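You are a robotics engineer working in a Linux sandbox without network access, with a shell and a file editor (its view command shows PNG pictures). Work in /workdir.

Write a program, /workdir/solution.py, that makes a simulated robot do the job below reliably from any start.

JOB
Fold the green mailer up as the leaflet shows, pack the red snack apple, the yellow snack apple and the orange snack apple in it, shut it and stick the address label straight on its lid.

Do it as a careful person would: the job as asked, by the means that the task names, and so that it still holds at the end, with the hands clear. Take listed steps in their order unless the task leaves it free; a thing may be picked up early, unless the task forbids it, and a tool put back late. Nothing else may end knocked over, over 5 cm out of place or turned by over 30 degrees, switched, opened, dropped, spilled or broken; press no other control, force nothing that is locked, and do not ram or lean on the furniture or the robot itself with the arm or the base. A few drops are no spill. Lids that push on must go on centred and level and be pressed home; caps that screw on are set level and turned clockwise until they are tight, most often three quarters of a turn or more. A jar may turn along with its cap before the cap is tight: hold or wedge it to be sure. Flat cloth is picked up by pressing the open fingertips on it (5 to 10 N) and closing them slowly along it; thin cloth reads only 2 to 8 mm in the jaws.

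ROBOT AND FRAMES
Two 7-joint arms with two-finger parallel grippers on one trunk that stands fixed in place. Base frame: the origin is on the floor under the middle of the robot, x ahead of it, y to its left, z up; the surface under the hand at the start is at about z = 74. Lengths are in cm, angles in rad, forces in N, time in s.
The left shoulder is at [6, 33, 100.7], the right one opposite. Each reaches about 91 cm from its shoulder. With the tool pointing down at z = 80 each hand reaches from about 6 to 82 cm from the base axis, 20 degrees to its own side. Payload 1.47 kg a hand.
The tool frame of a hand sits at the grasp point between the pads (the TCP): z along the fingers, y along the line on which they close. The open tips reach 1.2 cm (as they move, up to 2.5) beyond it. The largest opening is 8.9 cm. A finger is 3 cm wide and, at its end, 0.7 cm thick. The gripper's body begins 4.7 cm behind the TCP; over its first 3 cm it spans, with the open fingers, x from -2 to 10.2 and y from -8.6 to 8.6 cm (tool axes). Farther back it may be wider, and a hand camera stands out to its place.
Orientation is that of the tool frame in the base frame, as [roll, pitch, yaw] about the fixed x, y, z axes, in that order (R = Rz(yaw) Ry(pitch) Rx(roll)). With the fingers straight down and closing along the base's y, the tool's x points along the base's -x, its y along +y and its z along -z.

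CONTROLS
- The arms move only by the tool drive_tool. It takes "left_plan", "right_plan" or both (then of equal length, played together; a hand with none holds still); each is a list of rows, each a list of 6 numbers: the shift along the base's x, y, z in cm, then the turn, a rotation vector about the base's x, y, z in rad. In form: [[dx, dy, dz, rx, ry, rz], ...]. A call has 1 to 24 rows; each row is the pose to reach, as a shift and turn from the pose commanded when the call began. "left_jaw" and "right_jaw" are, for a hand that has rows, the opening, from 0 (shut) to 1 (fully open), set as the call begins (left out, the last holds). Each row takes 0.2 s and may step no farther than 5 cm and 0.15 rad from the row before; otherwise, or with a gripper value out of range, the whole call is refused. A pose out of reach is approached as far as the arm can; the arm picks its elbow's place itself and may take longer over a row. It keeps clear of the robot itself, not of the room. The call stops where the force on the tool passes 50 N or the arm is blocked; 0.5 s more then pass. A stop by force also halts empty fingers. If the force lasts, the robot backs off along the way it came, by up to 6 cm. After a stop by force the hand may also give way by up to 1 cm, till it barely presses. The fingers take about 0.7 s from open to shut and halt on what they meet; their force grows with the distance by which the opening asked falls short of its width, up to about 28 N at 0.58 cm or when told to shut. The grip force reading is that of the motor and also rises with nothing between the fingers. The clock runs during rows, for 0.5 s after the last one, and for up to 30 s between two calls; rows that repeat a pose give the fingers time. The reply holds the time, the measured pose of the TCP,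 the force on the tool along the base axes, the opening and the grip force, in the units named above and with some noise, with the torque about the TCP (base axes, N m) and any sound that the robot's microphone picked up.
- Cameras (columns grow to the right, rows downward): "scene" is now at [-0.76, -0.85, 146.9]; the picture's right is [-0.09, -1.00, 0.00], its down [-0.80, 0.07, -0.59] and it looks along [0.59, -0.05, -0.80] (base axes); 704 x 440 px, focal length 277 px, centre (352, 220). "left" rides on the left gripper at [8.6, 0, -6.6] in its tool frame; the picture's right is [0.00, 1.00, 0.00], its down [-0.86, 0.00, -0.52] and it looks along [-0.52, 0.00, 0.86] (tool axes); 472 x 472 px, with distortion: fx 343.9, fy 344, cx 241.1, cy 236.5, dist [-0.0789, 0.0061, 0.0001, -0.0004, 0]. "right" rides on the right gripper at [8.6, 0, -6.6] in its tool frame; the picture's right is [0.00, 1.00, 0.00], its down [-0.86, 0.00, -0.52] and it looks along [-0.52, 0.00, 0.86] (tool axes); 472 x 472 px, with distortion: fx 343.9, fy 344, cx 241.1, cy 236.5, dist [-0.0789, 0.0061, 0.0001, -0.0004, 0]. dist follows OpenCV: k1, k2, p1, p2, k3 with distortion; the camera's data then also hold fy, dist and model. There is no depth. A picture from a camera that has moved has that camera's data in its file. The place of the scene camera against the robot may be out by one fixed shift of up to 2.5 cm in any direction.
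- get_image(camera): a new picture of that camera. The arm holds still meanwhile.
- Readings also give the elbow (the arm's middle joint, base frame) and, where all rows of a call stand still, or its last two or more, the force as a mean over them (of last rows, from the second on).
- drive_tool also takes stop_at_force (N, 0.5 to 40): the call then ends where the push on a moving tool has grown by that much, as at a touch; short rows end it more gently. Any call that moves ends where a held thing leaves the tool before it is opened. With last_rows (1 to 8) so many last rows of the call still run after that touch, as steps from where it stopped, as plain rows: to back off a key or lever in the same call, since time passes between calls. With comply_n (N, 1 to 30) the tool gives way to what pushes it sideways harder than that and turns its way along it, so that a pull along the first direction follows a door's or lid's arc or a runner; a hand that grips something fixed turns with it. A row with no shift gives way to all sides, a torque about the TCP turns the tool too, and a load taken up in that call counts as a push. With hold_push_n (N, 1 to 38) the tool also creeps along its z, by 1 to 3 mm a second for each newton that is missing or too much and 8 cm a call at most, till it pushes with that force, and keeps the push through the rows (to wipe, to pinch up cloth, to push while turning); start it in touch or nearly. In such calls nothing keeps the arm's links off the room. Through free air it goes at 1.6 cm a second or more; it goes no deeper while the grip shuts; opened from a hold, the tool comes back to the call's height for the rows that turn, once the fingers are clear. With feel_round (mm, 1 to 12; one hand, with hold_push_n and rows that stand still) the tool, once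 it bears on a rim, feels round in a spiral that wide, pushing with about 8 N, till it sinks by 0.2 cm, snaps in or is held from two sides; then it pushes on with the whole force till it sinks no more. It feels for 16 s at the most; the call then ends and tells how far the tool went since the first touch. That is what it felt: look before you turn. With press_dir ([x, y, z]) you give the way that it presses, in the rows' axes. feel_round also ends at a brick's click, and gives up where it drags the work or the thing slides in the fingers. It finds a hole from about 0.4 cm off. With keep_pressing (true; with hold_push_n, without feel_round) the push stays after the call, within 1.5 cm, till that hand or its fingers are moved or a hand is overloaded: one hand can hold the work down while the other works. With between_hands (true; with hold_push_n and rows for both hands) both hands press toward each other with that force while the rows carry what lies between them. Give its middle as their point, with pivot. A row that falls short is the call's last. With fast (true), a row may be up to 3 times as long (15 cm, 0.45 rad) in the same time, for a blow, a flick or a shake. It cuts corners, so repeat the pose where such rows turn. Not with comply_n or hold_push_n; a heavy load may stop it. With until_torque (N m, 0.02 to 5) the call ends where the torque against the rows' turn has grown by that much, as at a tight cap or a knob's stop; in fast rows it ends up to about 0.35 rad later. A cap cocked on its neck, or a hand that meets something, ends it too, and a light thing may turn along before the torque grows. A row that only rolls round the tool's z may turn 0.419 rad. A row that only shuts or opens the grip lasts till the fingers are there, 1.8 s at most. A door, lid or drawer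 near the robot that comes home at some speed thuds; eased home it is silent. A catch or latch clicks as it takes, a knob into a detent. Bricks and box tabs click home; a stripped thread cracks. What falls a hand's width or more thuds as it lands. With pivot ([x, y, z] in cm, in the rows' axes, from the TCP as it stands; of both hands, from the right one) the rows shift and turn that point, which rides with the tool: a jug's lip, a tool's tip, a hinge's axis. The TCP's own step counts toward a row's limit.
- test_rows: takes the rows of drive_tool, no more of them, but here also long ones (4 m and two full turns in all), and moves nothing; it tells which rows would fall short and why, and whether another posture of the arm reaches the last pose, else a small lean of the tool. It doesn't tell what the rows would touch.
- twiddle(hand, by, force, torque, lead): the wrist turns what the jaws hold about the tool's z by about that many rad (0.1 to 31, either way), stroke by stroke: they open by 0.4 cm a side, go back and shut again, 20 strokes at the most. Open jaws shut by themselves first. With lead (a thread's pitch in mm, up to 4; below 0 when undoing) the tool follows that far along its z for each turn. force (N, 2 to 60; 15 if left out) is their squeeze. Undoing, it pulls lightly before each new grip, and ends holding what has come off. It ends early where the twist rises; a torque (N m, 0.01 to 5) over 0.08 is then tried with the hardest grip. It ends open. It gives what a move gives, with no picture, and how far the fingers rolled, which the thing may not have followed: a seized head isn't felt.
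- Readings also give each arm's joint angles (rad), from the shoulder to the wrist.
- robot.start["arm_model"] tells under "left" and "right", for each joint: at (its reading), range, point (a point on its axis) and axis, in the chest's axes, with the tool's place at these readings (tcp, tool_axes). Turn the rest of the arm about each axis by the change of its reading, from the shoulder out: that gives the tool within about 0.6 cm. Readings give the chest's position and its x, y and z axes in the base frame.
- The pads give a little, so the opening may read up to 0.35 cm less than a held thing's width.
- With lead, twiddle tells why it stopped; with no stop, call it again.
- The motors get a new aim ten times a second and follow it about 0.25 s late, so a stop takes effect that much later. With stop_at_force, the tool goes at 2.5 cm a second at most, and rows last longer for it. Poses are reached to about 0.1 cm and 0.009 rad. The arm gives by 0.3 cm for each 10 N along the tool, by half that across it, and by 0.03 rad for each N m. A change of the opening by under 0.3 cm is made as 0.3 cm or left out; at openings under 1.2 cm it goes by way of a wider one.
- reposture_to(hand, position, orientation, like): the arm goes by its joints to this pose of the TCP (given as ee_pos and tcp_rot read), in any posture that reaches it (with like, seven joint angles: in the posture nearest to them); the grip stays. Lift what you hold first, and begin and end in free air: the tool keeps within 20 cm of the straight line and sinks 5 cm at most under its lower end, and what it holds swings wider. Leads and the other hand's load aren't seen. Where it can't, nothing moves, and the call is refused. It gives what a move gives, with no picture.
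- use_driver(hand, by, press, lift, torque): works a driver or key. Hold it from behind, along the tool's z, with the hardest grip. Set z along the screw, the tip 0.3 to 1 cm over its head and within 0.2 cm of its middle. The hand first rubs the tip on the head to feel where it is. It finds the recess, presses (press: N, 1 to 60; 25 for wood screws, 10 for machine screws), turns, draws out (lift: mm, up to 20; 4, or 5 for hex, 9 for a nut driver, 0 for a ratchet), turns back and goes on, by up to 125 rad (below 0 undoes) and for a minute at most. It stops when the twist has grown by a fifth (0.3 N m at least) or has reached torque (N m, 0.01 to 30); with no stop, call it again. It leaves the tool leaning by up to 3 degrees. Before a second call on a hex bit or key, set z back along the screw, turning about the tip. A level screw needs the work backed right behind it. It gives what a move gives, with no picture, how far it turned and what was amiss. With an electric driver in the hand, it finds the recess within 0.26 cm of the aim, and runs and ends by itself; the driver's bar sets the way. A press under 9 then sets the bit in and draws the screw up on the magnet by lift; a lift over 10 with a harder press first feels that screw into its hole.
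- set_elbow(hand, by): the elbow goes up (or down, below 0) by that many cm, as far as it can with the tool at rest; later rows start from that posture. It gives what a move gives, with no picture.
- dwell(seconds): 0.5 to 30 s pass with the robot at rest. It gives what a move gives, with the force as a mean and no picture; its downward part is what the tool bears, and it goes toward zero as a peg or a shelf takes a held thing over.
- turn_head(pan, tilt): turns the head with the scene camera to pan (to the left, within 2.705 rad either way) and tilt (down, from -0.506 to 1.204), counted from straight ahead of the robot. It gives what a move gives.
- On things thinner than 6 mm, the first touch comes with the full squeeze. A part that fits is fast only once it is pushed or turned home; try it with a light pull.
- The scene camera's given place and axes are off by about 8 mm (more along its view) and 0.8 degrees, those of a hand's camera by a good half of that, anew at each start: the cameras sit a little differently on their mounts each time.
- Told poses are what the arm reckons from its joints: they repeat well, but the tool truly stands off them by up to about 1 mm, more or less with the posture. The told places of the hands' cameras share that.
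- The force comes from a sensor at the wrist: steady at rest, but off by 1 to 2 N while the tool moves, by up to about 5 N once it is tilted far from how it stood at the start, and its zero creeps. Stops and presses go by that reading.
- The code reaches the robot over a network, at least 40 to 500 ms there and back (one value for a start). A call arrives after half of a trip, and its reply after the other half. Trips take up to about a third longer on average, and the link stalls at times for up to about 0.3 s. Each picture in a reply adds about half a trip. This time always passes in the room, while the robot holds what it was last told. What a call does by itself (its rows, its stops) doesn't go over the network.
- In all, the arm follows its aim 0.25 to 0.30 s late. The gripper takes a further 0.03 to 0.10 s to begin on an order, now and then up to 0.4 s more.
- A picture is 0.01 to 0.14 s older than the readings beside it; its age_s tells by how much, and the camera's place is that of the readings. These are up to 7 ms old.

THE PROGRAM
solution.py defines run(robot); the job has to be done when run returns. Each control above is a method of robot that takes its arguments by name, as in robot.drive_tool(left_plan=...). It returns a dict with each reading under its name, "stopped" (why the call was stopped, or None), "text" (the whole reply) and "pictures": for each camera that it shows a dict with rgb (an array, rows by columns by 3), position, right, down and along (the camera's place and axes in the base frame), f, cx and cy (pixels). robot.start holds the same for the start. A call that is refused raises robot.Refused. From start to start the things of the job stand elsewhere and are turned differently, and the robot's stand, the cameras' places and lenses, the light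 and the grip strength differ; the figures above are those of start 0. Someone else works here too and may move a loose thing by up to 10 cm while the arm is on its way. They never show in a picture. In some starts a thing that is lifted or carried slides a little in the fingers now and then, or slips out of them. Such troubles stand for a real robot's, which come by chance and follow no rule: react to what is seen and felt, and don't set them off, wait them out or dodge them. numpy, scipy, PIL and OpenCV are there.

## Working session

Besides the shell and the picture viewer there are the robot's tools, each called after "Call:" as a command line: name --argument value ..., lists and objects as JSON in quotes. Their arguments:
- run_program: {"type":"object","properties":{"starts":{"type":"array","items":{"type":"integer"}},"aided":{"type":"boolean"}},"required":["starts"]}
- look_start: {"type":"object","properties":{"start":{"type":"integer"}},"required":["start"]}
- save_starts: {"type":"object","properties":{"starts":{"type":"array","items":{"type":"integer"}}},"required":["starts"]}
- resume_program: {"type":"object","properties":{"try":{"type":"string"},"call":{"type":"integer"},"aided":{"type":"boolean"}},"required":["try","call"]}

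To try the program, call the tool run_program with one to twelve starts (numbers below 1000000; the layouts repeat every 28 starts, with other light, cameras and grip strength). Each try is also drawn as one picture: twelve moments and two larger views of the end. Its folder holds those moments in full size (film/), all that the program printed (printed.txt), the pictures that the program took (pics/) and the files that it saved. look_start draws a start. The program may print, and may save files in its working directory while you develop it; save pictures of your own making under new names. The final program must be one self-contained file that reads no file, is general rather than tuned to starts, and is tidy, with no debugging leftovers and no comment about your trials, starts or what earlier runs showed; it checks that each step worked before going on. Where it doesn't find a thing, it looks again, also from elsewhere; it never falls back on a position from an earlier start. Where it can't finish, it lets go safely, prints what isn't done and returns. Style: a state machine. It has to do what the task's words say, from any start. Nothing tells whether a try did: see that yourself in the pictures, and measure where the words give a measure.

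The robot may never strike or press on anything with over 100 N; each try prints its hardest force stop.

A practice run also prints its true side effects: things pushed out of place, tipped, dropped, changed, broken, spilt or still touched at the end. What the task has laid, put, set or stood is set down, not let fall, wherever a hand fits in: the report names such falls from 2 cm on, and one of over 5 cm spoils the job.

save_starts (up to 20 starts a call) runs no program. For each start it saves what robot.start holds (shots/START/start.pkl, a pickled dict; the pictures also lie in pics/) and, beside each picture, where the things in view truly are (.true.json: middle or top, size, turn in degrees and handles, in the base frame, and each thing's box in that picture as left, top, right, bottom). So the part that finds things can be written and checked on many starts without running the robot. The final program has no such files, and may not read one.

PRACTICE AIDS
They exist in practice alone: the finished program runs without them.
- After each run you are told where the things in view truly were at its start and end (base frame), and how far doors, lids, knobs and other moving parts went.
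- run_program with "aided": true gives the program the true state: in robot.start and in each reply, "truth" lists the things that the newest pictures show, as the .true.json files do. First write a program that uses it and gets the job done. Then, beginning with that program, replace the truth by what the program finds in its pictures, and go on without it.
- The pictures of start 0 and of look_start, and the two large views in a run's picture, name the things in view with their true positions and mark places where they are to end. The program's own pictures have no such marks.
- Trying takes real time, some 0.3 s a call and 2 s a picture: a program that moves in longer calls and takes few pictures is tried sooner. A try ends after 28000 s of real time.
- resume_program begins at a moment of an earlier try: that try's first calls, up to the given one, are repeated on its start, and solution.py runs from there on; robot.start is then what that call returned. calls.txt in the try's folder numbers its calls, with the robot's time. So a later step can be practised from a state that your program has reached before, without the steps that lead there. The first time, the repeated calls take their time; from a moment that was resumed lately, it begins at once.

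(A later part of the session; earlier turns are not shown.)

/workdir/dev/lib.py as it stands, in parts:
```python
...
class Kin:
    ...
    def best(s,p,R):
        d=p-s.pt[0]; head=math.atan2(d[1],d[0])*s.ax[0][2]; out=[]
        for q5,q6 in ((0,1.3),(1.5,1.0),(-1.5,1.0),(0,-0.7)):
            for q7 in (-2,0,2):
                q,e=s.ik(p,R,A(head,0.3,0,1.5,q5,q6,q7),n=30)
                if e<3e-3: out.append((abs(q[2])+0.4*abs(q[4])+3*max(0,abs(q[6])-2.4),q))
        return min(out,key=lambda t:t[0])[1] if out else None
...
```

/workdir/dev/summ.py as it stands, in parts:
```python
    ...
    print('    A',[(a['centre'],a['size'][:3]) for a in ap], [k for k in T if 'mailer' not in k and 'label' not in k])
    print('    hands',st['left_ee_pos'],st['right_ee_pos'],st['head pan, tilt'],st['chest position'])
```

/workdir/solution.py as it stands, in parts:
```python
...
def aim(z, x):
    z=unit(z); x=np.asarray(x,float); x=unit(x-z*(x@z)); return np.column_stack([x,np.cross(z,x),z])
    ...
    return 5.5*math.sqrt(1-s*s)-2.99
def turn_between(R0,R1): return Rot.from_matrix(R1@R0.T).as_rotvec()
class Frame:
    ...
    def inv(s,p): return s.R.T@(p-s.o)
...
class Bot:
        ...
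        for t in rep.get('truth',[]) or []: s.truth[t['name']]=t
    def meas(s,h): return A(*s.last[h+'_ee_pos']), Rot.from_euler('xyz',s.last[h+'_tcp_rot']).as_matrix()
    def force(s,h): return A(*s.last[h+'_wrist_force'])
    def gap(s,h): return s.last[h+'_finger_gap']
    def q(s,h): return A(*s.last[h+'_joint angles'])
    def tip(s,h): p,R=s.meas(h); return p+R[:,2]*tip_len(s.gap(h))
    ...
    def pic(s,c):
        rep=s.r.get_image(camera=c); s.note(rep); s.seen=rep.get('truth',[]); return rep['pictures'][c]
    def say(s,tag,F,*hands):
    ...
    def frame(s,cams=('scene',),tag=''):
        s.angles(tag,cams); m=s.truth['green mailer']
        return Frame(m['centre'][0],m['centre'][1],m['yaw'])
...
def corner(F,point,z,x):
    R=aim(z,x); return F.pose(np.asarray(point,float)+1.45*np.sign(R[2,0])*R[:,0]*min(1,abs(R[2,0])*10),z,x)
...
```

```bash
cd /workdir && mkdir -p src && cat > src/a_core.py <<'EOF'
import math

import cv2
import numpy as np
from scipy.optimize import least_squares
from scipy.spatial.transform import Rotation

X, Y, UP = np.eye(3)
OPEN = 8.89
TABLE = 74.0


class Trouble(Exception):
    """A step did not go as planned."""


# ---------------------------------------------------------------- geometry

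def vec(*values):
    return np.array(values, float)


def sin(degrees):
    return math.sin(math.radians(degrees))


def cos(degrees):
    return math.cos(math.radians(degrees))


def norm(v):
    return float(np.linalg.norm(v))


def unit(v):
    return np.asarray(v, float) / norm(v)


def spin(rotvec):
    return Rotation.from_rotvec(rotvec).as_matrix()


def rot(axis, degrees):
    return spin(unit(axis) * math.radians(degrees))


def turn_between(first, second):
    return Rotation.from_matrix(second @ first.T).as_rotvec()


def axes(fingers, camera):
    """Tool axes from the direction of the fingers and the side that the camera is on."""
    z = unit(fingers)
    x = unit(np.asarray(camera, float) - z * (z @ camera))
    return np.column_stack([x, np.cross(z, x), z])


def tip_reach(gap):
    """How far the fingertips stand out beyond the TCP at an opening."""
    return math.sqrt(5.5 ** 2 - (gap / 2 - 0.9) ** 2) - 2.99


class Pose:
    """Place and axes of a tool in the base frame."""

    def __init__(self, p, R):
        self.p, self.R = np.asarray(p, float), R

    def __add__(self, shift):
        return Pose(self.p + shift, self.R)

    def back(self, distance):
        return self + -distance * self.R[:, 2]

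    def turned(self, centre, R):
        return Pose(centre + R @ (self.p - centre), R @ self.R)

    def steps_to(self, goal, step, turn):
        rotvec = turn_between(self.R, goal.R)
        n = max(1, math.ceil(max(norm(goal.p - self.p) / step, norm(rotvec) / turn) - 1e-6))
        return [Pose(self.p + (goal.p - self.p) * i / n, spin(rotvec * i / n) @ self.R)
                for i in range(1, n + 1)]


class Frame:
    """A level frame; mirrored (side -1), it lets one set of moves serve both sides."""

    def __init__(self, x, y, yaw, side=1, z=TABLE):
        self.x, self.y, self.yaw = x, y, yaw
        self.origin = vec(x, y, z)
        self.R = rot(UP, yaw) * vec(side, 1, 1)

    def side(self, side):
        return Frame(self.x, self.y, self.yaw, side)

    def point(self, *local):
        return self.origin + self.R @ vec(*local)

    def along(self, *local):
        return self.R @ vec(*local)

    def local(self, point):
        return (np.asarray(point) - self.origin) @ self.R

    def tip(self, point, fingers, camera, gap=0.0, pad=None):
        """The pose with the fingertips, or the tip on the side named by pad, at a point."""
        R = axes(self.along(*fingers), self.along(*camera))
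        p = self.point(*point) - R[:, 2] * tip_reach(gap)
        if pad is not None:
            p -= R[:, 1] * np.sign(R[:, 1] @ self.along(*pad)) * gap / 2
        return Pose(p, R)


# ---------------------------------------------------------------- the arms

class Kinematics:
    """Forward and inverse kinematics of one arm."""

    def __init__(self, model, chest):
        self.at = np.array(model['at'])
        self.limits = np.array(model['range'])
        self.points = np.array(model['point']) + chest
        self.axes = np.array([unit(a) for a in model['axis']])
        self.tool = Pose(np.array(model['tcp']) + chest, np.array(model['tool_axes']).T)

    def chain(self, q):
        R, shift, points, joint_axes = np.eye(3), np.zeros(3), [], []
        for point, axis, turn in zip(self.points, self.axes, spin(self.axes * (q - self.at)[:, None])):
            points.append(R @ point + shift)
            joint_axes.append(R @ axis)
            shift = shift + R @ (point - turn @ point)
            R = R @ turn
        return Pose(R @ self.tool.p + shift, R @ self.tool.R), np.array(points), np.array(joint_axes)

    def refine(self, goal, q, rounds):
        """Damped steps toward the goal that also bring the elbow upright."""
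        for left in range(rounds, -1, -1):
            now, points, joint_axes = self.chain(q)
            error = np.r_[(goal.p - now.p) / 30, turn_between(now.R, goal.R)]
            if left == 0:
                return q, norm(error)
            J = np.r_[np.cross(joint_axes, now.p - points).T / 30, joint_axes.T]
            inverse = J.T @ np.linalg.inv(J @ J.T + 1e-3 * np.eye(6))
            upright = -0.4 * q[2] * np.eye(7)[2] * (left > 3)
            dq = inverse @ error + upright - inverse @ (J @ upright)
            q = q + dq / max(1, np.abs(dq).max() / 0.4)
            q[:6] = np.clip(q[:6], self.limits[:6, 0] + 0.03, self.limits[:6, 1] - 0.03)

    def posture(self, goal):
        """Joint angles at the goal with the elbow up and the wrist bent down, or None."""
        reach = goal.p - self.points[0]
        heading = math.atan2(reach[1], reach[0]) * self.axes[0][2]
        for roll in (0.0, 1.2, -1.2):
            q = vec(heading, 0.2, 0, 1.5, roll, 1.1, 0)
            twist = self.chain(q)[0].R.T @ goal.R
            q[6] = -math.atan2(twist[1, 0] - twist[0, 1], twist[0, 0] + twist[1, 1]) * np.sign(
                -self.axes[6] @ self.tool.R[:, 2])
            q, error = self.refine(goal, q, 22)
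            if error < 5e-3 and q[5] > 0:
                q[6] = (q[6] + math.pi) % (2 * math.pi) - math.pi
                return q
        return None


class Arm:
    """One arm: its readings, and the rows that take it somewhere."""

    def __init__(self, bot, name, model, chest):
        self.bot, self.name = bot, name
        self.side = 1 if name == 'right' else -1
        self.kinematics = Kinematics(model, chest)
        self.aim = self.pose

    def reading(self, key):
        return np.array(self.bot.reply[f'{self.name}_{key}'], float)

    @property
    def pose(self):
        return Pose(self.reading('ee_pos'), Rotation.from_euler('xyz', self.reading('tcp_rot')).as_matrix())

    @property
    def force(self):
        return self.reading('wrist_force')

    @property
    def gap(self):
        return float(self.reading('finger_gap'))

    @property
    def tip(self):
        return self.pose.back(-tip_reach(self.gap)).p

    def line(self, *way, step=3.0, turn=0.14):
        """Rows straight through the given poses."""
        rows = [self.aim]
        for pose in way:
            rows += rows[-1].steps_to(pose, step, turn)
        return rows[1:]

    def route(self, goal, *via):
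        """Rows through free air: the TCP passes the via points while the joints turn evenly."""
        first, last = self.reading('joint angles'), self.kinematics.posture(goal)
        if last is None:
            raise Trouble(f'the {self.name} arm cannot reach {goal.p.round()}')
        last[6] = np.clip(last[6], -3.0, 3.0)
        points = np.array([self.aim.p, *via, goal.p])
        run = np.r_[0, np.cumsum(np.linalg.norm(np.diff(points, axis=0), axis=1))]
        shares = np.linspace(0, 1, 61)
        turns = [self.kinematics.chain(first + s * (last - first))[0].R for s in shares]
        off_first, off_last = turn_between(turns[0], self.aim.R), turn_between(turns[-1], goal.R)
        dense = [Pose([np.interp(s * run[-1], run, points[:, i]) for i in range(3)],
                      spin((1 - s) * off_first + s * off_last) @ R) for s, R in zip(shares, turns)]
        cost = np.r_[0, np.cumsum([max(norm(b.p - a.p) / 4.8, norm(turn_between(a.R, b.R)) / 0.146) + 1e-9
                                   for a, b in zip(dense, dense[1:])])]
        rows = []
        for place in np.interp(np.linspace(0, cost[-1], math.ceil(cost[-1]) + 1)[1:], cost, np.arange(61)):
            i = min(int(place), 59)
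            a, b, share = dense[i], dense[i + 1], place - i
            rows.append(Pose(a.p + share * (b.p - a.p), spin(share * turn_between(a.R, b.R)) @ a.R))
        return rows

    def move(self, *way, gap=None, step=3.0, turn=0.14, **options):
        return self.bot.play({self: self.line(*way, step=step, turn=turn)}, {self: gap}, **options)

    def travel(self, goal, *via, gap=None):
        return self.bot.play({self: self.route(goal, *via)}, {self: gap})

    def grip(self, gap):
        return self.bot.play({self: [self.aim]}, {self: gap})


class Bot:
    """Both arms, played together."""

    def __init__(self, robot):
        self.robot, self.reply = robot, robot.start
        chest = np.array(robot.start['chest position'])
        self.left, self.right = self.arms = [
            Arm(self, name, robot.start['arm_model'][name], chest) for name in ('left', 'right')]

    def other(self, arm):
        return self.left if arm is self.right else self.right

    def play(self, plans, gaps=None, **options):
        """Runs the rows. Tells whether a touch that was asked for ended them; any other stop is trouble."""
        count = max(map(len, plans.values()))
        for start in range(0, count, 24):
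            call = dict(options)
            rows = {arm: (plan + plan[-1:] * count)[start:min(count, start + 24)] for arm, plan in plans.items()}
            for arm, poses in rows.items():
                call[f'{arm.name}_plan'] = [np.r_[pose.p - arm.aim.p, turn_between(arm.aim.R, pose.R)].tolist()
                                            for pose in poses]
                if gaps and gaps.get(arm) is not None and start == 0:
                    call[f'{arm.name}_jaw'] = min(1.0, gaps[arm] / OPEN)
            self.reply = self.robot.drive_tool(**call)
            stopped = self.reply['stopped']
            short = [arm.name for arm, poses in rows.items() if norm(arm.pose.p - poses[-1].p) > 2.0
                     or norm(turn_between(arm.pose.R, poses[-1].R)) > 0.1]
            for arm, poses in rows.items():
                arm.aim = arm.pose if stopped or short else poses[-1]
            if stopped and 'stop_at_force' in options:
                return True
            if stopped or short:
                raise Trouble(stopped or f'the {short[0]} arm fell short')
        return False
EOF
cat > dev/dbg.py <<'EOF'
# ---- dev helpers (not part of the final program)
np.set_printoptions(precision=2, suppress=True, linewidth=170)
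class Dev:
    def __init__(s, robot):
        s.r = robot; s.start = dict(robot.start); s.start.setdefault('arm_model', MODEL); s.Refused = robot.Refused; s.n = 0
    def __getattr__(s, name):
        f = getattr(s.r, name)
        def call(**kw):
            rep = f(**kw); s.n += 1
            for l in rep['text'].split('\n'):
                if any(w in l.lower() for w in ('sound', 'click', 'out of reach', 'thud')): print('  !!', l[:200])
            if rep.get('stopped') and 'stop_at_force' not in kw: print('  STOP', rep['stopped'][:120])
            return rep
        return call
SHORT = lambda n: n[13:].replace('right ', 'R').replace('left ', 'L').replace(' wall', '').replace('wall ', '').replace(' ear', 'E').replace('lid wing', 'wing')
def truth(b, tag='', cams=('scene',), show=True):
    d = {}
    for c in cams:
        for t in b.robot.get_image(camera=c).get('truth', []):
            if 'now' in t: d[SHORT(t['name'])] = t['now']
            if t['name'] == 'green mailer': d['M'] = (*t['centre'], t['yaw'], t['tilt'])
            if t['name'] == 'snack apple': d.setdefault('A', []).append(t['centre'])
            if t['name'] == 'address label': d['L'] = (*t['centre'], t['yaw'], t['tilt'])
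    if show: print('ANG', tag, d.get('M'), ' '.join(f'{k}={v:.0f}' for k, v in sorted(d.items()) if k not in 'MAL' and abs(v) > 0.9))
    return d
def true_frame(b, tag='', cams=('scene',), default=None):
    m = truth(b, tag, cams).get('M'); return Frame(m[0], m[1], m[3]) if m else default
def say(tag, F, *arms):
    print(f"{tag} t={arms[0].bot.reply['time']}", *[f"{a.name[0]}: tip={F.local(a.tip)} F={np.round(a.force @ F.R, 1)} g={a.gap}" for a in arms])
EOF
cat > dev/mock.py <<'EOF'
# kinematic mock: python3 dev/mock.py RUN CALL  (start state from a run's call) runs solution.py
import sys, json, re, math, numpy as np, runpy
from scipy.spatial.transform import Rotation
S = runpy.run_path('solution.py')
Kin, Pose, spin, turn_between, MODEL = S['Kinematics'], S['Pose'], S['spin'], S['turn_between'], S['MODEL']
class Mock:
    class Refused(Exception): pass
    def __init__(s, poses):
        s.K = {h: Kin(MODEL[h], np.array([0, 0, 100.7])) for h in MODEL}; s.P = dict(poses); s.t = 0; s.gap = {'left': 0, 'right': 0}
        s.q = {h: s.K[h].posture(s.P[h]) for h in MODEL}; s.start = s.rep(); s.n = 0; s.log = []
    def rep(s):
        d = {'time': round(s.t, 1), 'stopped': None, 'text': '', 'chest position': [0, 0, 100.7], 'truth': []}
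        for h in s.P:
            d.update({h + '_ee_pos': s.P[h].p, h + '_tcp_rot': Rotation.from_matrix(s.P[h].R).as_euler('xyz'), h + '_wrist_force': [0, 0, 13], h + '_moment': [0, 0, 0],
                      h + '_finger_gap': max(s.gap[h], 0.3), h + '_joint angles': s.q[h].copy()})
        return d
    def get_image(s, camera): return {'text': '', 'truth': [], 'pictures': {}}
    def drive_tool(s, **kw):
        s.n += 1; out = []; P0 = dict(s.P); st = {h: [] for h in s.P}; near = 99
        n = max(len(kw.get(h + '_plan', [])) for h in s.P)
        for i in range(n):
            for h in s.P:
                if h + '_plan' not in kw: continue
                r = np.array(kw[h + '_plan'][i]); p = Pose(P0[h].p + r[:3], spin(r[3:]) @ P0[h].R)
                assert np.linalg.norm(p.p - s.P[h].p) <= 5.0001 and np.linalg.norm(turn_between(s.P[h].R, p.R)) <= .15001, ('row too long', s.n, i)
                s.P[h] = p; s.q[h], e = s.K[h].refine(p, s.q[h], 5); st[h].append(np.r_[s.q[h], e])
                if h + '_jaw' in kw: s.gap[h] = kw[h + '_jaw'] * 8.89
            pts = {}
            for h in s.P:
                c = s.K[h].chain(s.q[h])[1]; P = s.P[h]
                pts[h] = np.array([P.back(d).p for d in (8, 12, 16, 20, 25)] + [c[4], (c[4] + c[3]) / 2, P.back(8).p + 6 * P.R[:, 0]])
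            near = min(near, np.linalg.norm(pts['left'][:, None] - pts['right'], axis=-1).min())
        s.t += .2 * n + .6
        for h, a in st.items():
            if not a: continue
            a = np.array(a); warn = '!' * int(a[:, 5].min() < .2 or np.abs(a[:, 6]).max() > 2.95 or a[:, 7].max() > .02 or np.abs(a[:, 4]).max() > 2.5 or near < 14)
            if warn or VERB: out.append(f'{warn}{h[0]} J3 {np.abs(a[:,2]).max():.1f} J4 {a[:,3].max():.1f} J5[{a[:,4].min():.1f},{a[:,4].max():.1f}] J6[{a[:,5].min():.2f},{a[:,5].max():.1f}] J7[{a[:,6].min():.1f},{a[:,6].max():.1f}] e={a[:,7].max():.3f}')
        if out:
            import traceback
            where = [f'{f.name}:{f.lineno}' for f in traceback.extract_stack() if f.filename.endswith('solution.py') and f.name not in ('play', 'move', 'travel', 'call', 'grip')][-1]
            print(f'   #{s.n} {where} n={n} near={near:.0f}', *out)
        return s.rep()
VERB = '-v' in sys.argv
if __name__ == '__main__':
    ax = S['axes']
    m = Mock({'left': Pose([40, 22, 98], ax((0, 0, -1), (0, 1, 0))), 'right': Pose([41, -5, 82], ax((0, 0, -1), (0, -1, 0)))})
    S['run'](m); print('time', m.t, 'calls', m.n)
EOF
cat > dev/b.sh <<'EOF'
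#!/bin/bash
cd /workdir; cat src/a_core.py dev/model.py dev/dbg.py "$@" > solution.py; python3 -m py_compile solution.py; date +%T
EOF
cat runs/023_start7/calls.txt | sed -n 48,58p | cut -c1-200; cat runs/023_start7/solution.py | sed -n '/^def run/,$p'
```

```text
48 96.1 s drive_tool
49 96.4 s get_image
50 99.5 s drive_tool
51 101.0 s drive_tool
52 102.6 s drive_tool
53 104.6 s drive_tool
54 104.8 s get_image
55 105.2 s get_image
56 110.7 s drive_tool
57 112.1 s drive_tool
58 114.9 s drive_tool
def run(robot):
    b=Bot(robot)
    F=Frame(39.7,2.5,-92)
    b.go('left',[corner(F,(-8,-3,2),(0.15,0.6,-0.79),-Y)])
    zl=(0.45,0.05,-1)
    b.rows({'left':b.route('left',corner(F,(1.5,3.5,3),zl,-X)),'right':b.route('right',F.pose((16,0,22),-UP,Y))},{'right':0})
    hold(b,'left',F,(1.5,3.5),zl,-X)
    b.say('held',F,'left'); F=b.frame(('right',),'held')
    b.go('right',[ramp(F,(-13.5,10)),ramp(F,(-13.5,-3)),ramp(F,(-12.55,-3))])
    b.go('right',[ramp(F,c) for c in [(-11.4,0.6),(-10,3)]+[arc(t) for t in range(55,124,6)]+[arc(123)]*3],step=0.7); b.say('123',F,*HANDS); d=b.angles('',('right',))
    if d.get('front',0)<60: return
    b.last=robot.dwell(seconds=10); b.say('123 later',F,'right')
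    for t in (110,100,90,80,70,60):
        b.go('right',[ramp(F,arc(t))]*4); b.say(str(t),F,'right')
    b.angles('rest',('right',))
    b.go('right',[moved(F,ramp(F,arc(55)),(0,0,8))])
    b.go('left',[corner(F,(-9,2,14),zl,-X)])
    F=b.frame(('scene',),'front')
    b.travel('right',moved(F,pinch(F,1),(0,-1,8)),gap=6)
    b.go('right',[pinch(F,1)]); b.jaw('right',0); b.say('pinch',F,'right')
    G=Frame(48,0,-90)
    b.go('right',[pinch(G,1)],step=1.5); b.say('moved',G,'right'); F=b.frame(('right','scene'),'moved')
    push_ears(b,'left',F)
    b.angles('',('scene',))
```

```bash
cd /workdir && cat > dev/col.py <<'EOF'
exec(open('src/a_core.py').read()); exec(open('dev/model.py').read())
np.set_printoptions(precision=2, suppress=True, linewidth=170)
A=vec
from scipy.spatial import cKDTree
K={h:Kinematics(m,A(0,0,100.7)) for h,m in MODEL.items()}
def boxpts(lo,hi,d=0.5):
    g=[np.linspace(a,b,max(2,int((b-a)/d)+2)) for a,b in zip(lo,hi)]
    P=np.stack(np.meshgrid(*g),-1).reshape(-1,3); on=((P==lo)|(P==hi)).any(1); return P[on]
def prism(poly,hx,d=0.3):
    poly=np.array(poly,float); out=[]
    for a,b in zip(poly,np.roll(poly,-1,0)):
        for t in np.linspace(0,1,int(np.linalg.norm(b-a)/d)+2):
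            for x in np.linspace(-hx,hx,9): out.append((x,*(a+(b-a)*t)))
    return np.array(out)
def cyl(r,z0,z1):
    return np.array([(r*math.cos(a),r*math.sin(a),z) for a in np.linspace(0,6.28,40) for z in np.arange(z0,z1+.1,0.7)])
import functools
@functools.cache
def hand(gap):
    t=tip_reach(gap); g=gap/2; H={}
    for s,n in ((1,'+'),(-1,'-')):
        m=A(1,s,1)
        H['tip'+n]=prism([(g,t),(g+.7,t),(g+1.0,t-2.5),(g,t-2.5)],1.5)*m
        H['fin'+n]=prism([(g,t-2.6),(g+1.0,t-2.6),(g+2.2,t-4.3),(g+3.7,t-5.8),(g+3.7,t-6.9),(g+.4,t-5.2),(g,t-4)],1.6)*m
        H['knu'+n]=prism([(g+3.8,t-5.9),(max(g+4.1,5.5),-7),(max(g+2.5,5.5),-9),(4,-10.2),(1.3,-7.6),(g+.4,t-5)],1.9)*m
    H['body']=np.r_[boxpts((-2,-4.2,-10),(2,4.2,-5.2)),cyl(3.9,-15,-8.5)]
    H['cam']=np.r_[boxpts((6.5,-2.3,-10),(10.2,2.3,-4.7)),boxpts((3,-2,-15),(8,2,-10))]
    H['wrist']=cyl(4.6,-30,-15)
    return H
def panels(a):
    g=lambda k:a.get(k,0); P={}
    def add(n,o,u,v,poly): P[n]=(o,u,v,np.array(poly,np.float32))
    R=lambda x,y0,y1:[(-x,y0),(x,y0),(x,y1),(-x,y1)]
    EAR=[(0,.2),(5.5,.4),(5.5,5),(3.1,6.4),(0,6.6)]
    add('base',A(0,0,.15),X,Y,R(10.33,-5.9,5.9))
    for n,s in (('front',-1),('back',1)):
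        t=g(n); o=A(0,s*5.9,.15); d=A(0,s*cos(t),sin(t)); nn=A(0,-s*sin(t),cos(t)); add(n,o,X,d,R(10,0,6.9))
        for m,k in (('L',-1),('R',1)):
            e=g(m+n[0]); add(m+n[0]+'ear',o+k*10*X,k*X*cos(e)+nn*sin(e),d,EAR)
    o=o+6.88*d; t+=g('lid'); d=A(0,cos(t),sin(t)); nn=A(0,-sin(t),cos(t)); add('lid',o,X,d,R(9.2,0,11.49))
    for m,k in (('L',-1),('R',1)):
        e=g(m+'w'); add(m+'wing',o+k*9.2*X,k*X*cos(e)+nn*sin(e),d,[(0,.2),(2.3,.8),(4.5,2.4),(6,4.9),(6,8.7),(0,10.8)])
    o=o+11.49*d; t+=g('tuck'); add('tuck',o,X,A(0,cos(t),sin(t)),R(8.7,0,6.33))
    for m,k in (('L',-1),('R',1)):
        o=A(k*10.33,0,.15); t=0
        for n,l,w in (('1',6.9,5.95),('2',.68,5.6),('3',6.85,5.5)):
            t+=g(m+n); d=A(k*cos(t),0,sin(t)); add(m+n,o,Y,d,R(w,0,l)); o=o+l*d
    return P
def pdist(pan,Q):
    o,u,v,poly=pan; n=np.cross(u,v); L=(Q-o)@np.column_stack([u,v,n]); p=L[:,:2]
    a=poly; b=np.roll(poly,-1,0); e=b-a; w=p[:,None]-a; t=np.clip((w*e).sum(-1)/(e*e).sum(-1),0,1)
    d=np.linalg.norm(w-t[...,None]*e,axis=-1).min(1); cr=e[:,0]*w[...,1]-e[:,1]*w[...,0]
    d[(cr>=0).all(1)|(cr<=0).all(1)]=0
    return np.hypot(d,L[:,2])-.15
F0=Frame(0,0,0,1,0); FL=Frame(0,0,0,-1,0)
def placed(pose,gap): return {k:v@pose.R.T+pose.p for k,v in hand(gap).items()}
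def clear(pose,gap,ang,lim=0.8,other=None,edge=-99):
    H=placed(pose,gap); P=panels(ang); out=[]
    for n,pan in P.items():
        d,k=min((pdist(pan,Q).min(),k) for k,Q in H.items())
        if d<lim: out.append(f'{k}/{n}:{d:.1f}')
    for k,Q in H.items():
        m=Q[:,1]>edge
        if m.any() and Q[m,2].min()<lim: out.append(f'{k}/table:{Q[m,2].min():.1f}')
    if other:
        d=cKDTree(np.vstack(list(placed(*other).values()))).query(np.vstack(list(H.values())))[0].min(); out.append(f'hands:{d:.1f}')
    return ' '.join(out)
def low(poses,gap=0,z=8.5):
    Q=np.vstack([q for p in poses for q in placed(p,gap).values()]); Q=Q[Q[:,2]<z]; return Q.min(0).round(),Q.max(0).round()
def fold_by(pose,gap,ang,key,panel,lo=0,hi=140,step=1.0):
    "the largest angle of hinge key at which the hand still touches the panel"
    Q=np.vstack([q for k,q in placed(pose,gap).items() if k[:3] in('tip','fin','knu')])
    for a in np.arange(hi,lo,-step):
        pan=panels({**ang,key:a})[panel]; d=pdist(pan,Q)
        if d.min()<0.03:
            o,u,v,_=pan; c=Q[d.argmin()]-o; return a,round(c@u,1),round(c@v,1)
    return None
def draw(hands,ang,s=9):
    ims=[]
    for U,V in ((X,UP),(Y,UP),(X,Y)):
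        im=np.full((380,480,3),255,np.uint8); f=lambda Q:np.c_[240+s*Q@U,(330 if V is UP else 230)-s*Q@V].astype(np.int32)
        for (pose,gap),c in zip(hands,((200,80,0),(0,0,200))):
            for p in f(np.vstack(list(placed(pose,gap).values()))): cv2.circle(im,tuple(p),0,c)
        for o,u,v,poly in panels(ang).values(): cv2.polylines(im,[f(o+poly[:,:1]*u+poly[:,1:]*v)],True,(0,130,0),1)
        ims.append(im)
    return np.hstack(ims)
def check(fn,places=((45,0),(55,0),(55,-20),(45,-20)),hands=('left','right'),yaw=-90):
    for h in hands:
      for x,y in places:
        way=fn(Frame(x,y,yaw,1 if h=='right' else -1)); k=K[h]; q=k.posture(way[0])
        if q is None: print(h,(x,y),'no start'); continue
        qs=[]; w=0
        for a,c in zip(way,way[1:]+way[-1:]):
            for p in a.steps_to(c,3,0.15):
                q,e=k.refine(p,q,7); qs.append(q); w=max(w,e)
        qs=np.array(qs); print(h,(x,y),f'err={w:.3f}',' '.join(f'J{i+1}[{qs[:,i].min():.1f},{qs[:,i].max():.1f}]' for i in (3,4,5,6)))
EOF
cat > dev/t1.py <<'EOF'
exec(open('dev/col.py').read())
def low_hand(F,p,tilt=45,back=0.0): return F.tip(p,(-sin(tilt),-back,-cos(tilt)),Y)
BACK=[(18,11.5,2.5),(12.8,11.2,1.0),(12.6,8.5,1.2),(12.3,6.5,2.0),(11.8,5.2,3.0),(11.2,4.6,3.6)]
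for back in (0,0.2):
  print('back lean',back)
  for p in BACK:
    for th in (52,62,72):
        P=low_hand(F0,p,45,back); r=fold_by(P,0,dict(back=th),'Rb','Rbear')
        print(p,th,r,clear(P,0,dict(back=th,front=80,Rb=r[0] if r else 0),lim=1.0))
print(low([low_hand(F0,p) for p in BACK]))
check(lambda F:[low_hand(F,p) for p in BACK])
EOF
python3 dev/t1.py
```

```text
back lean 0
(18, 11.5, 2.5) 52 None 
(18, 11.5, 2.5) 62 None 
(18, 11.5, 2.5) 72 None 
(12.8, 11.2, 1.0) 52 None fin-/Rbear:-0.0 knu-/Rwing:-0.1 tip+/table:0.5
(12.8, 11.2, 1.0) 62 None fin-/Rbear:0.8 knu-/Rwing:-0.0 tip+/table:0.5
(12.8, 11.2, 1.0) 72 None knu-/Rwing:0.2 tip+/table:0.5
(12.6, 8.5, 1.2) 52 (np.float64(36.0), np.float64(5.0), np.float64(5.3)) fin-/Rbear:-0.1 tip+/table:0.7
(12.6, 8.5, 1.2) 62 (np.float64(26.0), np.float64(4.5), np.float64(5.7)) fin-/Rbear:-0.0 knu-/Rwing:0.2 tip+/table:0.7
(12.6, 8.5, 1.2) 72 (np.float64(13.0), np.float64(4.2), np.float64(5.7)) fin-/Rbear:-0.0 knu-/Rwing:-0.1 tip+/table:0.7
(12.3, 6.5, 2.0) 52 (np.float64(53.0), np.float64(2.8), np.float64(1.3)) tip-/Rbear:-0.0 cam/Rwing:0.7
(12.3, 6.5, 2.0) 62 (np.float64(50.0), np.float64(2.6), np.float64(1.6)) tip-/Rbear:0.0
(12.3, 6.5, 2.0) 72 (np.float64(45.0), np.float64(2.4), np.float64(2.0)) tip-/Rbear:0.0 knu-/Rwing:0.2
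(11.8, 5.2, 3.0) 52 (np.float64(73.0), np.float64(4.0), np.float64(1.3)) tip-/Rbear:-0.0 cam/Rwing:0.0
(11.8, 5.2, 3.0) 62 (np.float64(72.0), np.float64(3.7), np.float64(1.9)) tip-/Rbear:0.0 cam/Rwing:0.5
(11.8, 5.2, 3.0) 72 (np.float64(70.0), np.float64(3.4), np.float64(2.5)) tip-/Rbear:0.0
(11.2, 4.6, 3.6) 52 (np.float64(83.0), np.float64(4.7), np.float64(1.4)) tip-/Rbear:-0.0 cam/Rwing:-0.1
(11.2, 4.6, 3.6) 62 (np.float64(83.0), np.float64(4.4), np.float64(2.2)) tip-/Rbear:0.0 cam/Rwing:-0.1
(11.2, 4.6, 3.6) 72 (np.float64(82.0), np.float64(3.9), np.float64(2.9)) tip-/Rbear:0.0
back lean 0.2
(18, 11.5, 2.5) 52 None 
(18, 11.5, 2.5) 62 None 
(18, 11.5, 2.5) 72 None 
(12.8, 11.2, 1.0) 52 None fin-/Rbear:0.7 knu-/Rwing:-0.1 tip+/table:0.3 tip-/table:0.8
(12.8, 11.2, 1.0) 62 None knu-/Rwing:-0.1 tip+/table:0.3 tip-/table:0.8
(12.8, 11.2, 1.0) 72 None tip+/table:0.3 tip-/table:0.8
(12.6, 8.5, 1.2) 52 (np.float64(27.0), np.float64(4.6), np.float64(5.5)) fin-/Rbear:0.0 knu-/Rwing:0.1 tip+/table:0.5 tip-/table:1.0
(12.6, 8.5, 1.2) 62 (np.float64(15.0), np.float64(4.3), np.float64(5.7)) fin-/Rbear:-0.0 knu-/Rwing:-0.1 tip+/table:0.5 tip-/table:1.0
(12.6, 8.5, 1.2) 72 (np.float64(1.0), np.float64(4.2), np.float64(5.8)) fin-/Rbear:-0.0 knu-/Rwing:0.0 tip+/table:0.5 tip-/table:1.0
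(12.3, 6.5, 2.0) 52 (np.float64(51.0), np.float64(3.0), np.float64(1.5)) tip-/Rbear:-0.0
(12.3, 6.5, 2.0) 62 (np.float64(48.0), np.float64(2.8), np.float64(1.8)) tip-/Rbear:0.0 knu-/Rwing:0.5
(12.3, 6.5, 2.0) 72 (np.float64(42.0), np.float64(2.6), np.float64(2.2)) tip-/Rbear:-0.0 knu-/Rwing:-0.1
(11.8, 5.2, 3.0) 52 (np.float64(71.0), np.float64(4.2), np.float64(1.5)) tip-/Rbear:0.0 cam/Rwing:-0.1
(11.8, 5.2, 3.0) 62 (np.float64(69.0), np.float64(3.9), np.float64(2.1)) tip-/Rbear:-0.0
(11.8, 5.2, 3.0) 72 (np.float64(67.0), np.float64(3.5), np.float64(2.7)) tip-/back:1.0 tip-/Rbear:0.0 knu-/Rwing:0.4
(11.2, 4.6, 3.6) 52 (np.float64(81.0), np.float64(2.2), np.float64(3.0)) tip-/Rbear:0.0 cam/Rwing:-0.1
(11.2, 4.6, 3.6) 62 (np.float64(80.0), np.float64(4.5), np.float64(2.4)) tip-/Rbear:-0.0 cam/Rwing:0.9
(11.2, 4.6, 3.6) 72 (np.float64(79.0), np.float64(4.0), np.float64(3.1)) tip-/back:1.0 tip-/Rbear:-0.0 body/Rwing:0.9
(array([11.,  3.,  1.]), array([30., 22.,  8.]))
left (45, 0) err=0.000 J4[2.0,2.3] J5[1.1,1.2] J6[0.8,0.9] J7[-0.9,-0.8]
left (55, 0) err=0.000 J4[1.6,1.9] J5[1.0,1.1] J6[0.9,1.0] J7[-0.7,-0.6]
left (55, -20) err=0.000 J4[1.3,1.6] J5[1.1,1.2] J6[0.7,0.8] J7[-0.4,-0.4]
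left (45, -20) err=0.000 J4[1.8,2.0] J5[1.3,1.4] J6[0.6,0.7] J7[-0.6,-0.6]
right (45, 0) err=0.000 J4[2.0,2.3] J5[1.1,1.2] J6[0.8,0.9] J7[-0.9,-0.8]
right (55, 0) err=0.000 J4[1.6,1.9] J5[1.0,1.1] J6[0.9,1.0] J7[-0.7,-0.6]
right (55, -20) err=0.000 J4[1.4,1.8] J5[0.8,0.8] J6[1.2,1.3] J7[-0.8,-0.7]
right (45, -20) err=0.000 J4[1.8,2.2] J5[0.8,0.9] J6[1.1,1.2] J7[-1.0,-0.9]
```

```bash
cd /workdir && cat > dev/t1.py <<'EOF'
exec(open('dev/col.py').read())
def low_hand(F,p,tilt,back,roll): return F.tip(p,(-sin(tilt),-back,-cos(tilt)),(0,cos(roll),sin(roll)))
def ev(tilt,back,roll,path,show=False):
    worst=9; fin=[]
    for i,p in enumerate(path):
        P=low_hand(F0,p,tilt,back,roll); Q=np.vstack(list(placed(P,0).values()))[::2]
        for th in ((50,56) if i==0 else (50,60,70)):
            pan=panels(dict(back=th,front=80))
            worst=min(worst,*[pdist(pan[n],Q).min() for n in ('Rwing','back','lid')])
            if show: print(p,th,fold_by(P,0,dict(back=th),'Rb','Rbear',step=3),clear(P,0,dict(back=th,front=80,Rb=0),lim=1.0))
    return worst
path=[(13.6,11.2,1.4),(13.5,8.5,1.7),(13.0,6.5,2.3),(12.4,5.0,3.2)]
for tilt in (50,55,60):
  for back in (-0.15,0,0.2):
    print(tilt,back,[round(ev(tilt,back,roll,path),1) for roll in (0,30,60,90,135,180)])
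EOF
python3 dev/t1.py
```

```text
50 -0.15 [np.float64(1.2), np.float64(0.1), np.float64(-0.1), np.float64(-0.1), np.float64(1.1), np.float64(1.2)]
50 0 [np.float64(0.8), np.float64(-0.1), np.float64(-0.1), np.float64(-0.1), np.float64(0.8), np.float64(0.8)]
50 0.2 [np.float64(0.4), np.float64(-0.1), np.float64(-0.1), np.float64(-0.1), np.float64(0.4), np.float64(0.5)]
55 -0.15 [np.float64(1.9), np.float64(0.8), np.float64(-0.1), np.float64(-0.0), np.float64(1.7), np.float64(1.8)]
55 0 [np.float64(1.4), np.float64(-0.1), np.float64(-0.1), np.float64(-0.1), np.float64(1.5), np.float64(1.4)]
55 0.2 [np.float64(0.9), np.float64(-0.1), np.float64(-0.1), np.float64(-0.1), np.float64(1.0), np.float64(1.2)]
60 -0.15 [np.float64(2.2), np.float64(1.5), np.float64(0.6), np.float64(0.4), np.float64(2.3), np.float64(2.2)]
60 0 [np.float64(2.0), np.float64(0.3), np.float64(-0.1), np.float64(-0.0), np.float64(2.0), np.float64(2.0)]
60 0.2 [np.float64(1.5), np.float64(-0.1), np.float64(-0.1), np.float64(-0.1), np.float64(1.6), np.float64(1.6)]
```

```bash
cd /workdir && cat > dev/ops3.py <<'EOF'
def ray(deg, end=1):
    return vec(0, end * cos(deg), sin(deg))
FRONT_HINGE, BACK_HINGE = vec(0, -5.9, 0.15), vec(0, 5.9, 0.15)
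def front_grip(F, angle=80, x=5.0):
    d = ray(angle, -1)
    return F.tip(FRONT_HINGE + x * X + 4.4 * d, -d, X)
def low(F, *point, tilt=53):
    return F.tip(point, (-sin(tilt), 0.12, -cos(tilt)), -Y)
def polar(r, deg): return 10.75 + r * cos(deg), 0.15 + r * sin(deg)
def lid_grip(F, wall, lid=0):
    d = ray(wall + lid)
    return F.tip(BACK_HINGE + 6.88 * ray(wall) + 7.2 * X + 9.6 * d, -X * sin(55) - d * cos(55), d)
def straddle(F, x, z, gap, y=-1.0):
    return F.tip((x, y, z), -UP, -Y, gap, -X)

def take_front(b, arm, box):
    F = box.side(arm.side); g = front_grip(F)
    arm.travel(g + F.along(0, -1, 9), gap=6)
    arm.move(g); arm.grip(0); say('pinch', F, arm)
def leave_front(b, arm, box):
    F = box.side(arm.side); g = front_grip(F)
    arm.move(g + F.along(0, -0.6, 0), gap=5)
    arm.move(g + F.along(0, -1.5, 7), g + F.along(8, -1.5, 16))
def slide(b, arm, goal):
    arm.move(front_grip(goal.side(arm.side)), step=1.5)
def ears(b, arm, box):
    F = box.side(arm.side)
    arm.travel(low(F, 19, -10, 12), gap=0)
    arm.move(*[low(F, *p) for p in ((17, -10, 5), (13.6, -9.8, 2.6), (13.5, -7, 2.8), (13, -5.2, 3), (12.2, -4, 3.2), (11.4, -3.9, 3.3))], step=1.5)
    say('front ear', F, *b.arms); truth(b, '', (arm.name,))
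    arm.move(*[low(F, *p) for p in ((14, -4, 4.5), (19, -2, 6), (19.5, 11.5, 4.5), (13.6, 11.2, 1.4))])
    arm.move(*[low(F, *p) for p in ((13.5, 8.5, 1.7), (13.0, 6.5, 2.3), (12.4, 5.0, 3.2), (11.7, 4.6, 3.6))], step=1.2)
    say('back ear', F, *b.arms); truth(b, '', (arm.name,))
    arm.move(low(F, 15, 4, 5), low(F, 20, 2, 6))
def raise_side(b, arm, box):
    F = box.side(arm.side); o = b.other(arm); g = o.aim
    tipped = lambda deg: g.turned(box.point(0, 5.9, 0), rot(box.along(1, 0, 0), -deg))
    arm.move(low(F, 27, -3.5, 7))
    o.move(*[tipped(d) for d in (6, 12, 17)]); truth(b, 'tipped', (arm.name,))
    arm.move(low(F, 26.5, -3.5, 1.0), low(F, 23.6, -3.5, 1.0))
    o.move(*[tipped(d) for d in (12, 6, 0)]); truth(b, 'on', (arm.name,))
    way = [low(F, x, -3.5 + 2 * a / 90, z) for r, a in ((12.9, 15), (12.8, 27), (12.4, 38), (11, 50), (9, 62), (7, 74), (6, 83), (6, 88.5)) for x, z in [polar(r, a)]]
    arm.move(*way[:4], step=1.2); say('half', F, *b.arms); truth(b, 'half', (arm.name,))
    arm.move(*way[4:], step=1.2); say('up', F, *b.arms); truth(b, 'up', (arm.name, 'scene'))
def curl(b, arm, box):
    F = box.side(arm.side)
    way = [low(F, x, -1.5, z) for x, z in ((11.6, 11.8), (10.5, 12), (8.3, 11.4), (6.5, 9.7), (5.7, 7.6))]
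    arm.move(*way, step=1.2); say('curl', F, *b.arms); truth(b, 'curl', (arm.name, 'scene'))
    arm.move(low(F, 6.5, -1.5, 11), low(F, 11, -1.5, 15), low(F, 18, -1.5, 17))
def back_off(b, arm, box):
    F = box.side(arm.side)
    arm.move(*[low(F, x, -1.5, z) for x, z in ((13, 7.5), (18, 9), (23, 11), (24, 17))])
def take_lid(b, arm, box, angle):
    F = box.side(arm.side); g = lid_grip(F, angle)
    arm.travel(g.back(8) + 3 * UP, gap=7)
    arm.move(g.back(6), g); arm.grip(0); say('lid', F, arm)
    arm.move(*[lid_grip(F, a, 6 * (a - angle) / (91 - angle)) + -0.1 * UP for a in np.linspace(angle, 91, 7)[1:]], step=1.5); say('upright', F, arm)
def wrap(b, arm, box):
    F = box.side(arm.side); g = 6.5
    arm.travel(straddle(F, 19, 17, g), gap=g)
    arm.move(straddle(F, 18.5, 9.8, g), straddle(F, 12, 9.8, g))
    arm.move(*[straddle(F, x, z, g) for x, z in ((9.2, 9.4), (7.2, 8.2), (6.1, 6.4), (6, 5.3))], step=1.0)
    say('over', F, *b.arms); truth(b, 'over', (arm.name, 'scene'))
    for g, z in ((5.5, 4.6), (4.7, 3.8), (3.9, 3.5), (3.1, 3.4), (2.3, 3.4), (1.6, 3.4)):
        arm.move(straddle(F, 10.5 - g + 0.4, z, g), gap=g, step=0.5); say(f'g{g}', F, arm)
        if g in (4.7, 2.3): truth(b, '', (arm.name,))
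    arm.move(straddle(F, 10, 3.4, 0), gap=0); say('shut', F, *b.arms); truth(b, 'shut', (arm.name, 'scene'))
EOF
cat > dev/r.py <<'EOF'
def run(robot):
    b = Bot(Dev(robot)); L, R = b.arms
    box = Frame(43, -3, -90)
    L.move(L.aim + vec(0, 8, 8))
    slide(b, R, box)
    ears(b, L, box); raise_side(b, L, box); back_off(b, L, box); truth(b, 'left done')
    leave_front(b, R, box)
    box = true_frame(b, 'free', default=box)
    take_front(b, L, box)
    box = Frame(43, 9, -90); slide(b, L, box)
    ears(b, R, box); raise_side(b, R, box); curl(b, R, box); truth(b, 'right done')
EOF
dev/b.sh dev/ops3.py dev/r.py && python3 dev/mock.py -v
```

```text
09:52:19
   #1 run:366 n=4 near=29 l J3 0.1 J4 2.4 J5[-0.0,-0.0] J6[1.21,1.4] J7[1.7,1.8] e=0.000
   #2 slide:320 n=5 near=36 r J3 0.0 J4 2.6 J5[-0.3,-0.0] J6[0.41,0.6] J7[2.3,2.5] e=0.000
   #3 ears:323 n=13 near=32 l J3 0.1 J4 2.9 J5[0.1,1.2] J6[1.01,1.4] J7[1.7,2.3] e=0.000
   #4 ears:324 n=14 near=25 l J3 0.0 J4 2.9 J5[1.3,1.8] J6[0.83,1.0] J7[1.8,2.2] e=0.000
front ear t=9.6 l: tip=[11.38 -3.9   3.29] F=[ 0.  0. 13.] g=0.3 r: tip=[-5.   -6.66  4.46] F=[ 0.  0. 13.] g=0.3
ANG  None 
   #5 ears:326 n=11 near=27 l J3 0.1 J4 2.7 J5[1.3,1.6] J6[0.86,1.0] J7[1.9,2.1] e=0.000
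   #6 ears:327 n=8 near=26 l J3 0.0 J4 2.4 J5[1.5,1.6] J6[0.85,0.9] J7[2.0,2.1] e=0.000
back ear t=14.6 l: tip=[11.68  4.6   3.59] F=[ 0.  0. 13.] g=0.3 r: tip=[-5.   -6.66  4.46] F=[ 0.  0. 13.] g=0.3
ANG  None 
   #7 ears:329 n=4 near=27 l J3 0.1 J4 2.5 J5[1.4,1.5] J6[0.87,1.0] J7[2.0,2.1] e=0.000
   #8 raise_side:333 n=3 near=35 l J3 0.1 J4 2.7 J5[1.1,1.3] J6[1.00,1.1] J7[2.0,2.0] e=0.000
   #9 raise_side:334 n=3 near=40 r J3 0.0 J4 2.5 J5[-0.1,0.1] J6[0.56,0.8] J7[2.1,2.3] e=0.000
ANG tipped None 
   #10 raise_side:335 n=4 near=39 l J3 0.1 J4 2.6 J5[1.2,1.4] J6[0.95,1.0] J7[1.8,1.9] e=0.000
   #11 raise_side:336 n=3 near=37 r J3 0.0 J4 2.6 J5[-0.3,0.0] J6[0.41,0.7] J7[2.2,2.5] e=0.000
ANG on None 
   #12 raise_side:338 n=12 near=31 l J3 0.0 J4 2.7 J5[1.3,1.4] J6[0.93,1.0] J7[1.8,2.1] e=0.000
half t=24.0 l: tip=[17.8  -2.39  8.56] F=[ 0.  0. 13.] g=0.3 r: tip=[-5.   -6.66  4.46] F=[ 0.  0. 13.] g=0.3
ANG half None 
   #13 raise_side:339 n=9 near=24 l J3 0.0 J4 2.7 J5[1.4,1.6] J6[0.82,0.9] J7[2.0,2.1] e=0.000
up t=26.4 l: tip=[10.89 -1.53  6.13] F=[ 0.  0. 13.] g=0.3 r: tip=[-5.   -6.66  4.46] F=[ 0.  0. 13.] g=0.3
ANG up None 
   #14 back_off:347 n=8 near=26 l J3 0.1 J4 2.6 J5[1.1,1.5] J6[0.85,1.2] J7[2.1,2.3] e=0.000
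ANG left done None 
   #15 leave_front:317 n=1 near=37 r J3 0.0 J4 2.7 J5[-0.3,-0.3] J6[0.41,0.4] J7[2.6,2.6] e=0.000
   #16 leave_front:318 n=8 near=37 r J3 0.1 J4 2.6 J5[-0.2,-0.2] J6[0.49,1.0] J7[2.3,2.5] e=0.000
ANG free None 
   #17 take_front:313 n=14 near=18 l J3 0.1 J4 2.6 J5[-0.2,1.0] J6[0.74,1.1] J7[2.4,2.6] e=0.000
   #18 take_front:314 n=4 near=18 l J3 0.1 J4 2.5 J5[-0.3,-0.2] J6[0.46,0.7] J7[2.6,2.7] e=0.000
   #19 take_front:314 n=1 near=18 l J3 0.0 J4 2.5 J5[-0.3,-0.3] J6[0.46,0.5] J7[2.7,2.7] e=0.000
pinch t=37.2 l: tip=[ 5.   -6.66  4.46] F=[ 0.  0. 13.] g=0.3
   #20 slide:320 n=8 near=20 l J3 0.0 J4 2.8 J5[-0.3,-0.3] J6[0.37,0.4] J7[2.4,2.6] e=0.000
   #21 ears:323 n=14 near=30 r J3 0.1 J4 2.9 J5[-0.1,1.5] J6[0.82,1.0] J7[2.2,2.3] e=0.000
   #22 ears:324 n=14 near=25 r J3 0.0 J4 2.9 J5[1.5,2.0] J6[0.76,0.8] J7[1.8,2.2] e=0.000
front ear t=46.2 l: tip=[-5.   -6.66  4.46] F=[ 0.  0. 13.] g=0.3 r: tip=[11.38 -3.9   3.29] F=[ 0.  0. 13.] g=0.3
ANG  None 
   #23 ears:326 n=11 near=27 r J3 0.1 J4 2.6 J5[1.4,1.8] J6[0.79,0.9] J7[2.0,2.2] e=0.000
   #24 ears:327 n=8 near=26 r J3 0.0 J4 2.3 J5[1.6,1.7] J6[0.78,0.8] J7[2.0,2.1] e=0.000
back ear t=51.2 l: tip=[-5.   -6.66  4.46] F=[ 0.  0. 13.] g=0.3 r: tip=[11.68  4.6   3.59] F=[ 0.  0. 13.] g=0.3
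ANG  None 
   #25 ears:329 n=4 near=27 r J3 0.0 J4 2.5 J5[1.5,1.7] J6[0.80,0.9] J7[2.1,2.1] e=0.000
   #26 raise_side:333 n=3 near=35 r J3 0.1 J4 2.7 J5[1.3,1.5] J6[0.91,1.0] J7[2.0,2.0] e=0.000
   #27 raise_side:334 n=3 near=40 l J3 0.1 J4 2.7 J5[-0.1,0.1] J6[0.54,0.8] J7[2.0,2.2] e=0.000
ANG tipped None 
   #28 raise_side:335 n=4 near=39 r J3 0.0 J4 2.7 J5[1.4,1.6] J6[0.90,1.0] J7[1.8,2.0] e=0.000
   #29 raise_side:336 n=3 near=37 l J3 0.0 J4 2.8 J5[-0.2,0.0] J6[0.37,0.7] J7[2.1,2.4] e=0.000
ANG on None 
   #30 raise_side:338 n=12 near=31 r J3 0.0 J4 2.7 J5[1.5,1.6] J6[0.83,0.9] J7[1.8,2.1] e=0.000
half t=60.6 l: tip=[-5.   -6.66  4.46] F=[ 0.  0. 13.] g=0.3 r: tip=[17.8  -2.39  8.56] F=[ 0.  0. 13.] g=0.3
ANG half None 
   #31 raise_side:339 n=9 near=24 r J3 0.0 J4 2.6 J5[1.6,1.8] J6[0.74,0.8] J7[2.0,2.1] e=0.000
up t=63.0 l: tip=[-5.   -6.66  4.46] F=[ 0.  0. 13.] g=0.3 r: tip=[10.89 -1.53  6.13] F=[ 0.  0. 13.] g=0.3
ANG up None 
   #32 curl:343 n=13 near=18 r J3 0.0 J4 2.6 J5[1.6,1.9] J6[0.66,0.7] J7[2.1,2.3] e=0.000
curl t=66.2 l: tip=[-5.   -6.66  4.46] F=[ 0.  0. 13.] g=0.3 r: tip=[ 5.68 -1.5   7.59] F=[ 0.  0. 13.] g=0.3
ANG curl None 
   #33 curl:344 n=8 near=19 r J3 0.1 J4 2.6 J5[1.3,1.8] J6[0.65,0.9] J7[2.2,2.5] e=0.000
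ANG right done None 
time 68.39999999999999 calls 33
```

```bash
cd /workdir && sed -i 's/F.along(8, -1.5, 16))/F.along(3, -1.5, 14), g + F.along(15, 0, 18))/' dev/ops3.py && sed -i 's/Frame(43, -3, -90)/Frame(49, -3, -90)/; s/Frame(43, 9, -90)/Frame(46, 12, -90)/' dev/r.py && dev/b.sh dev/ops3.py dev/r.py && python3 dev/mock.py | grep -v '^ANG\| t='
```

```text
09:52:37
time 69.2 calls 33
```

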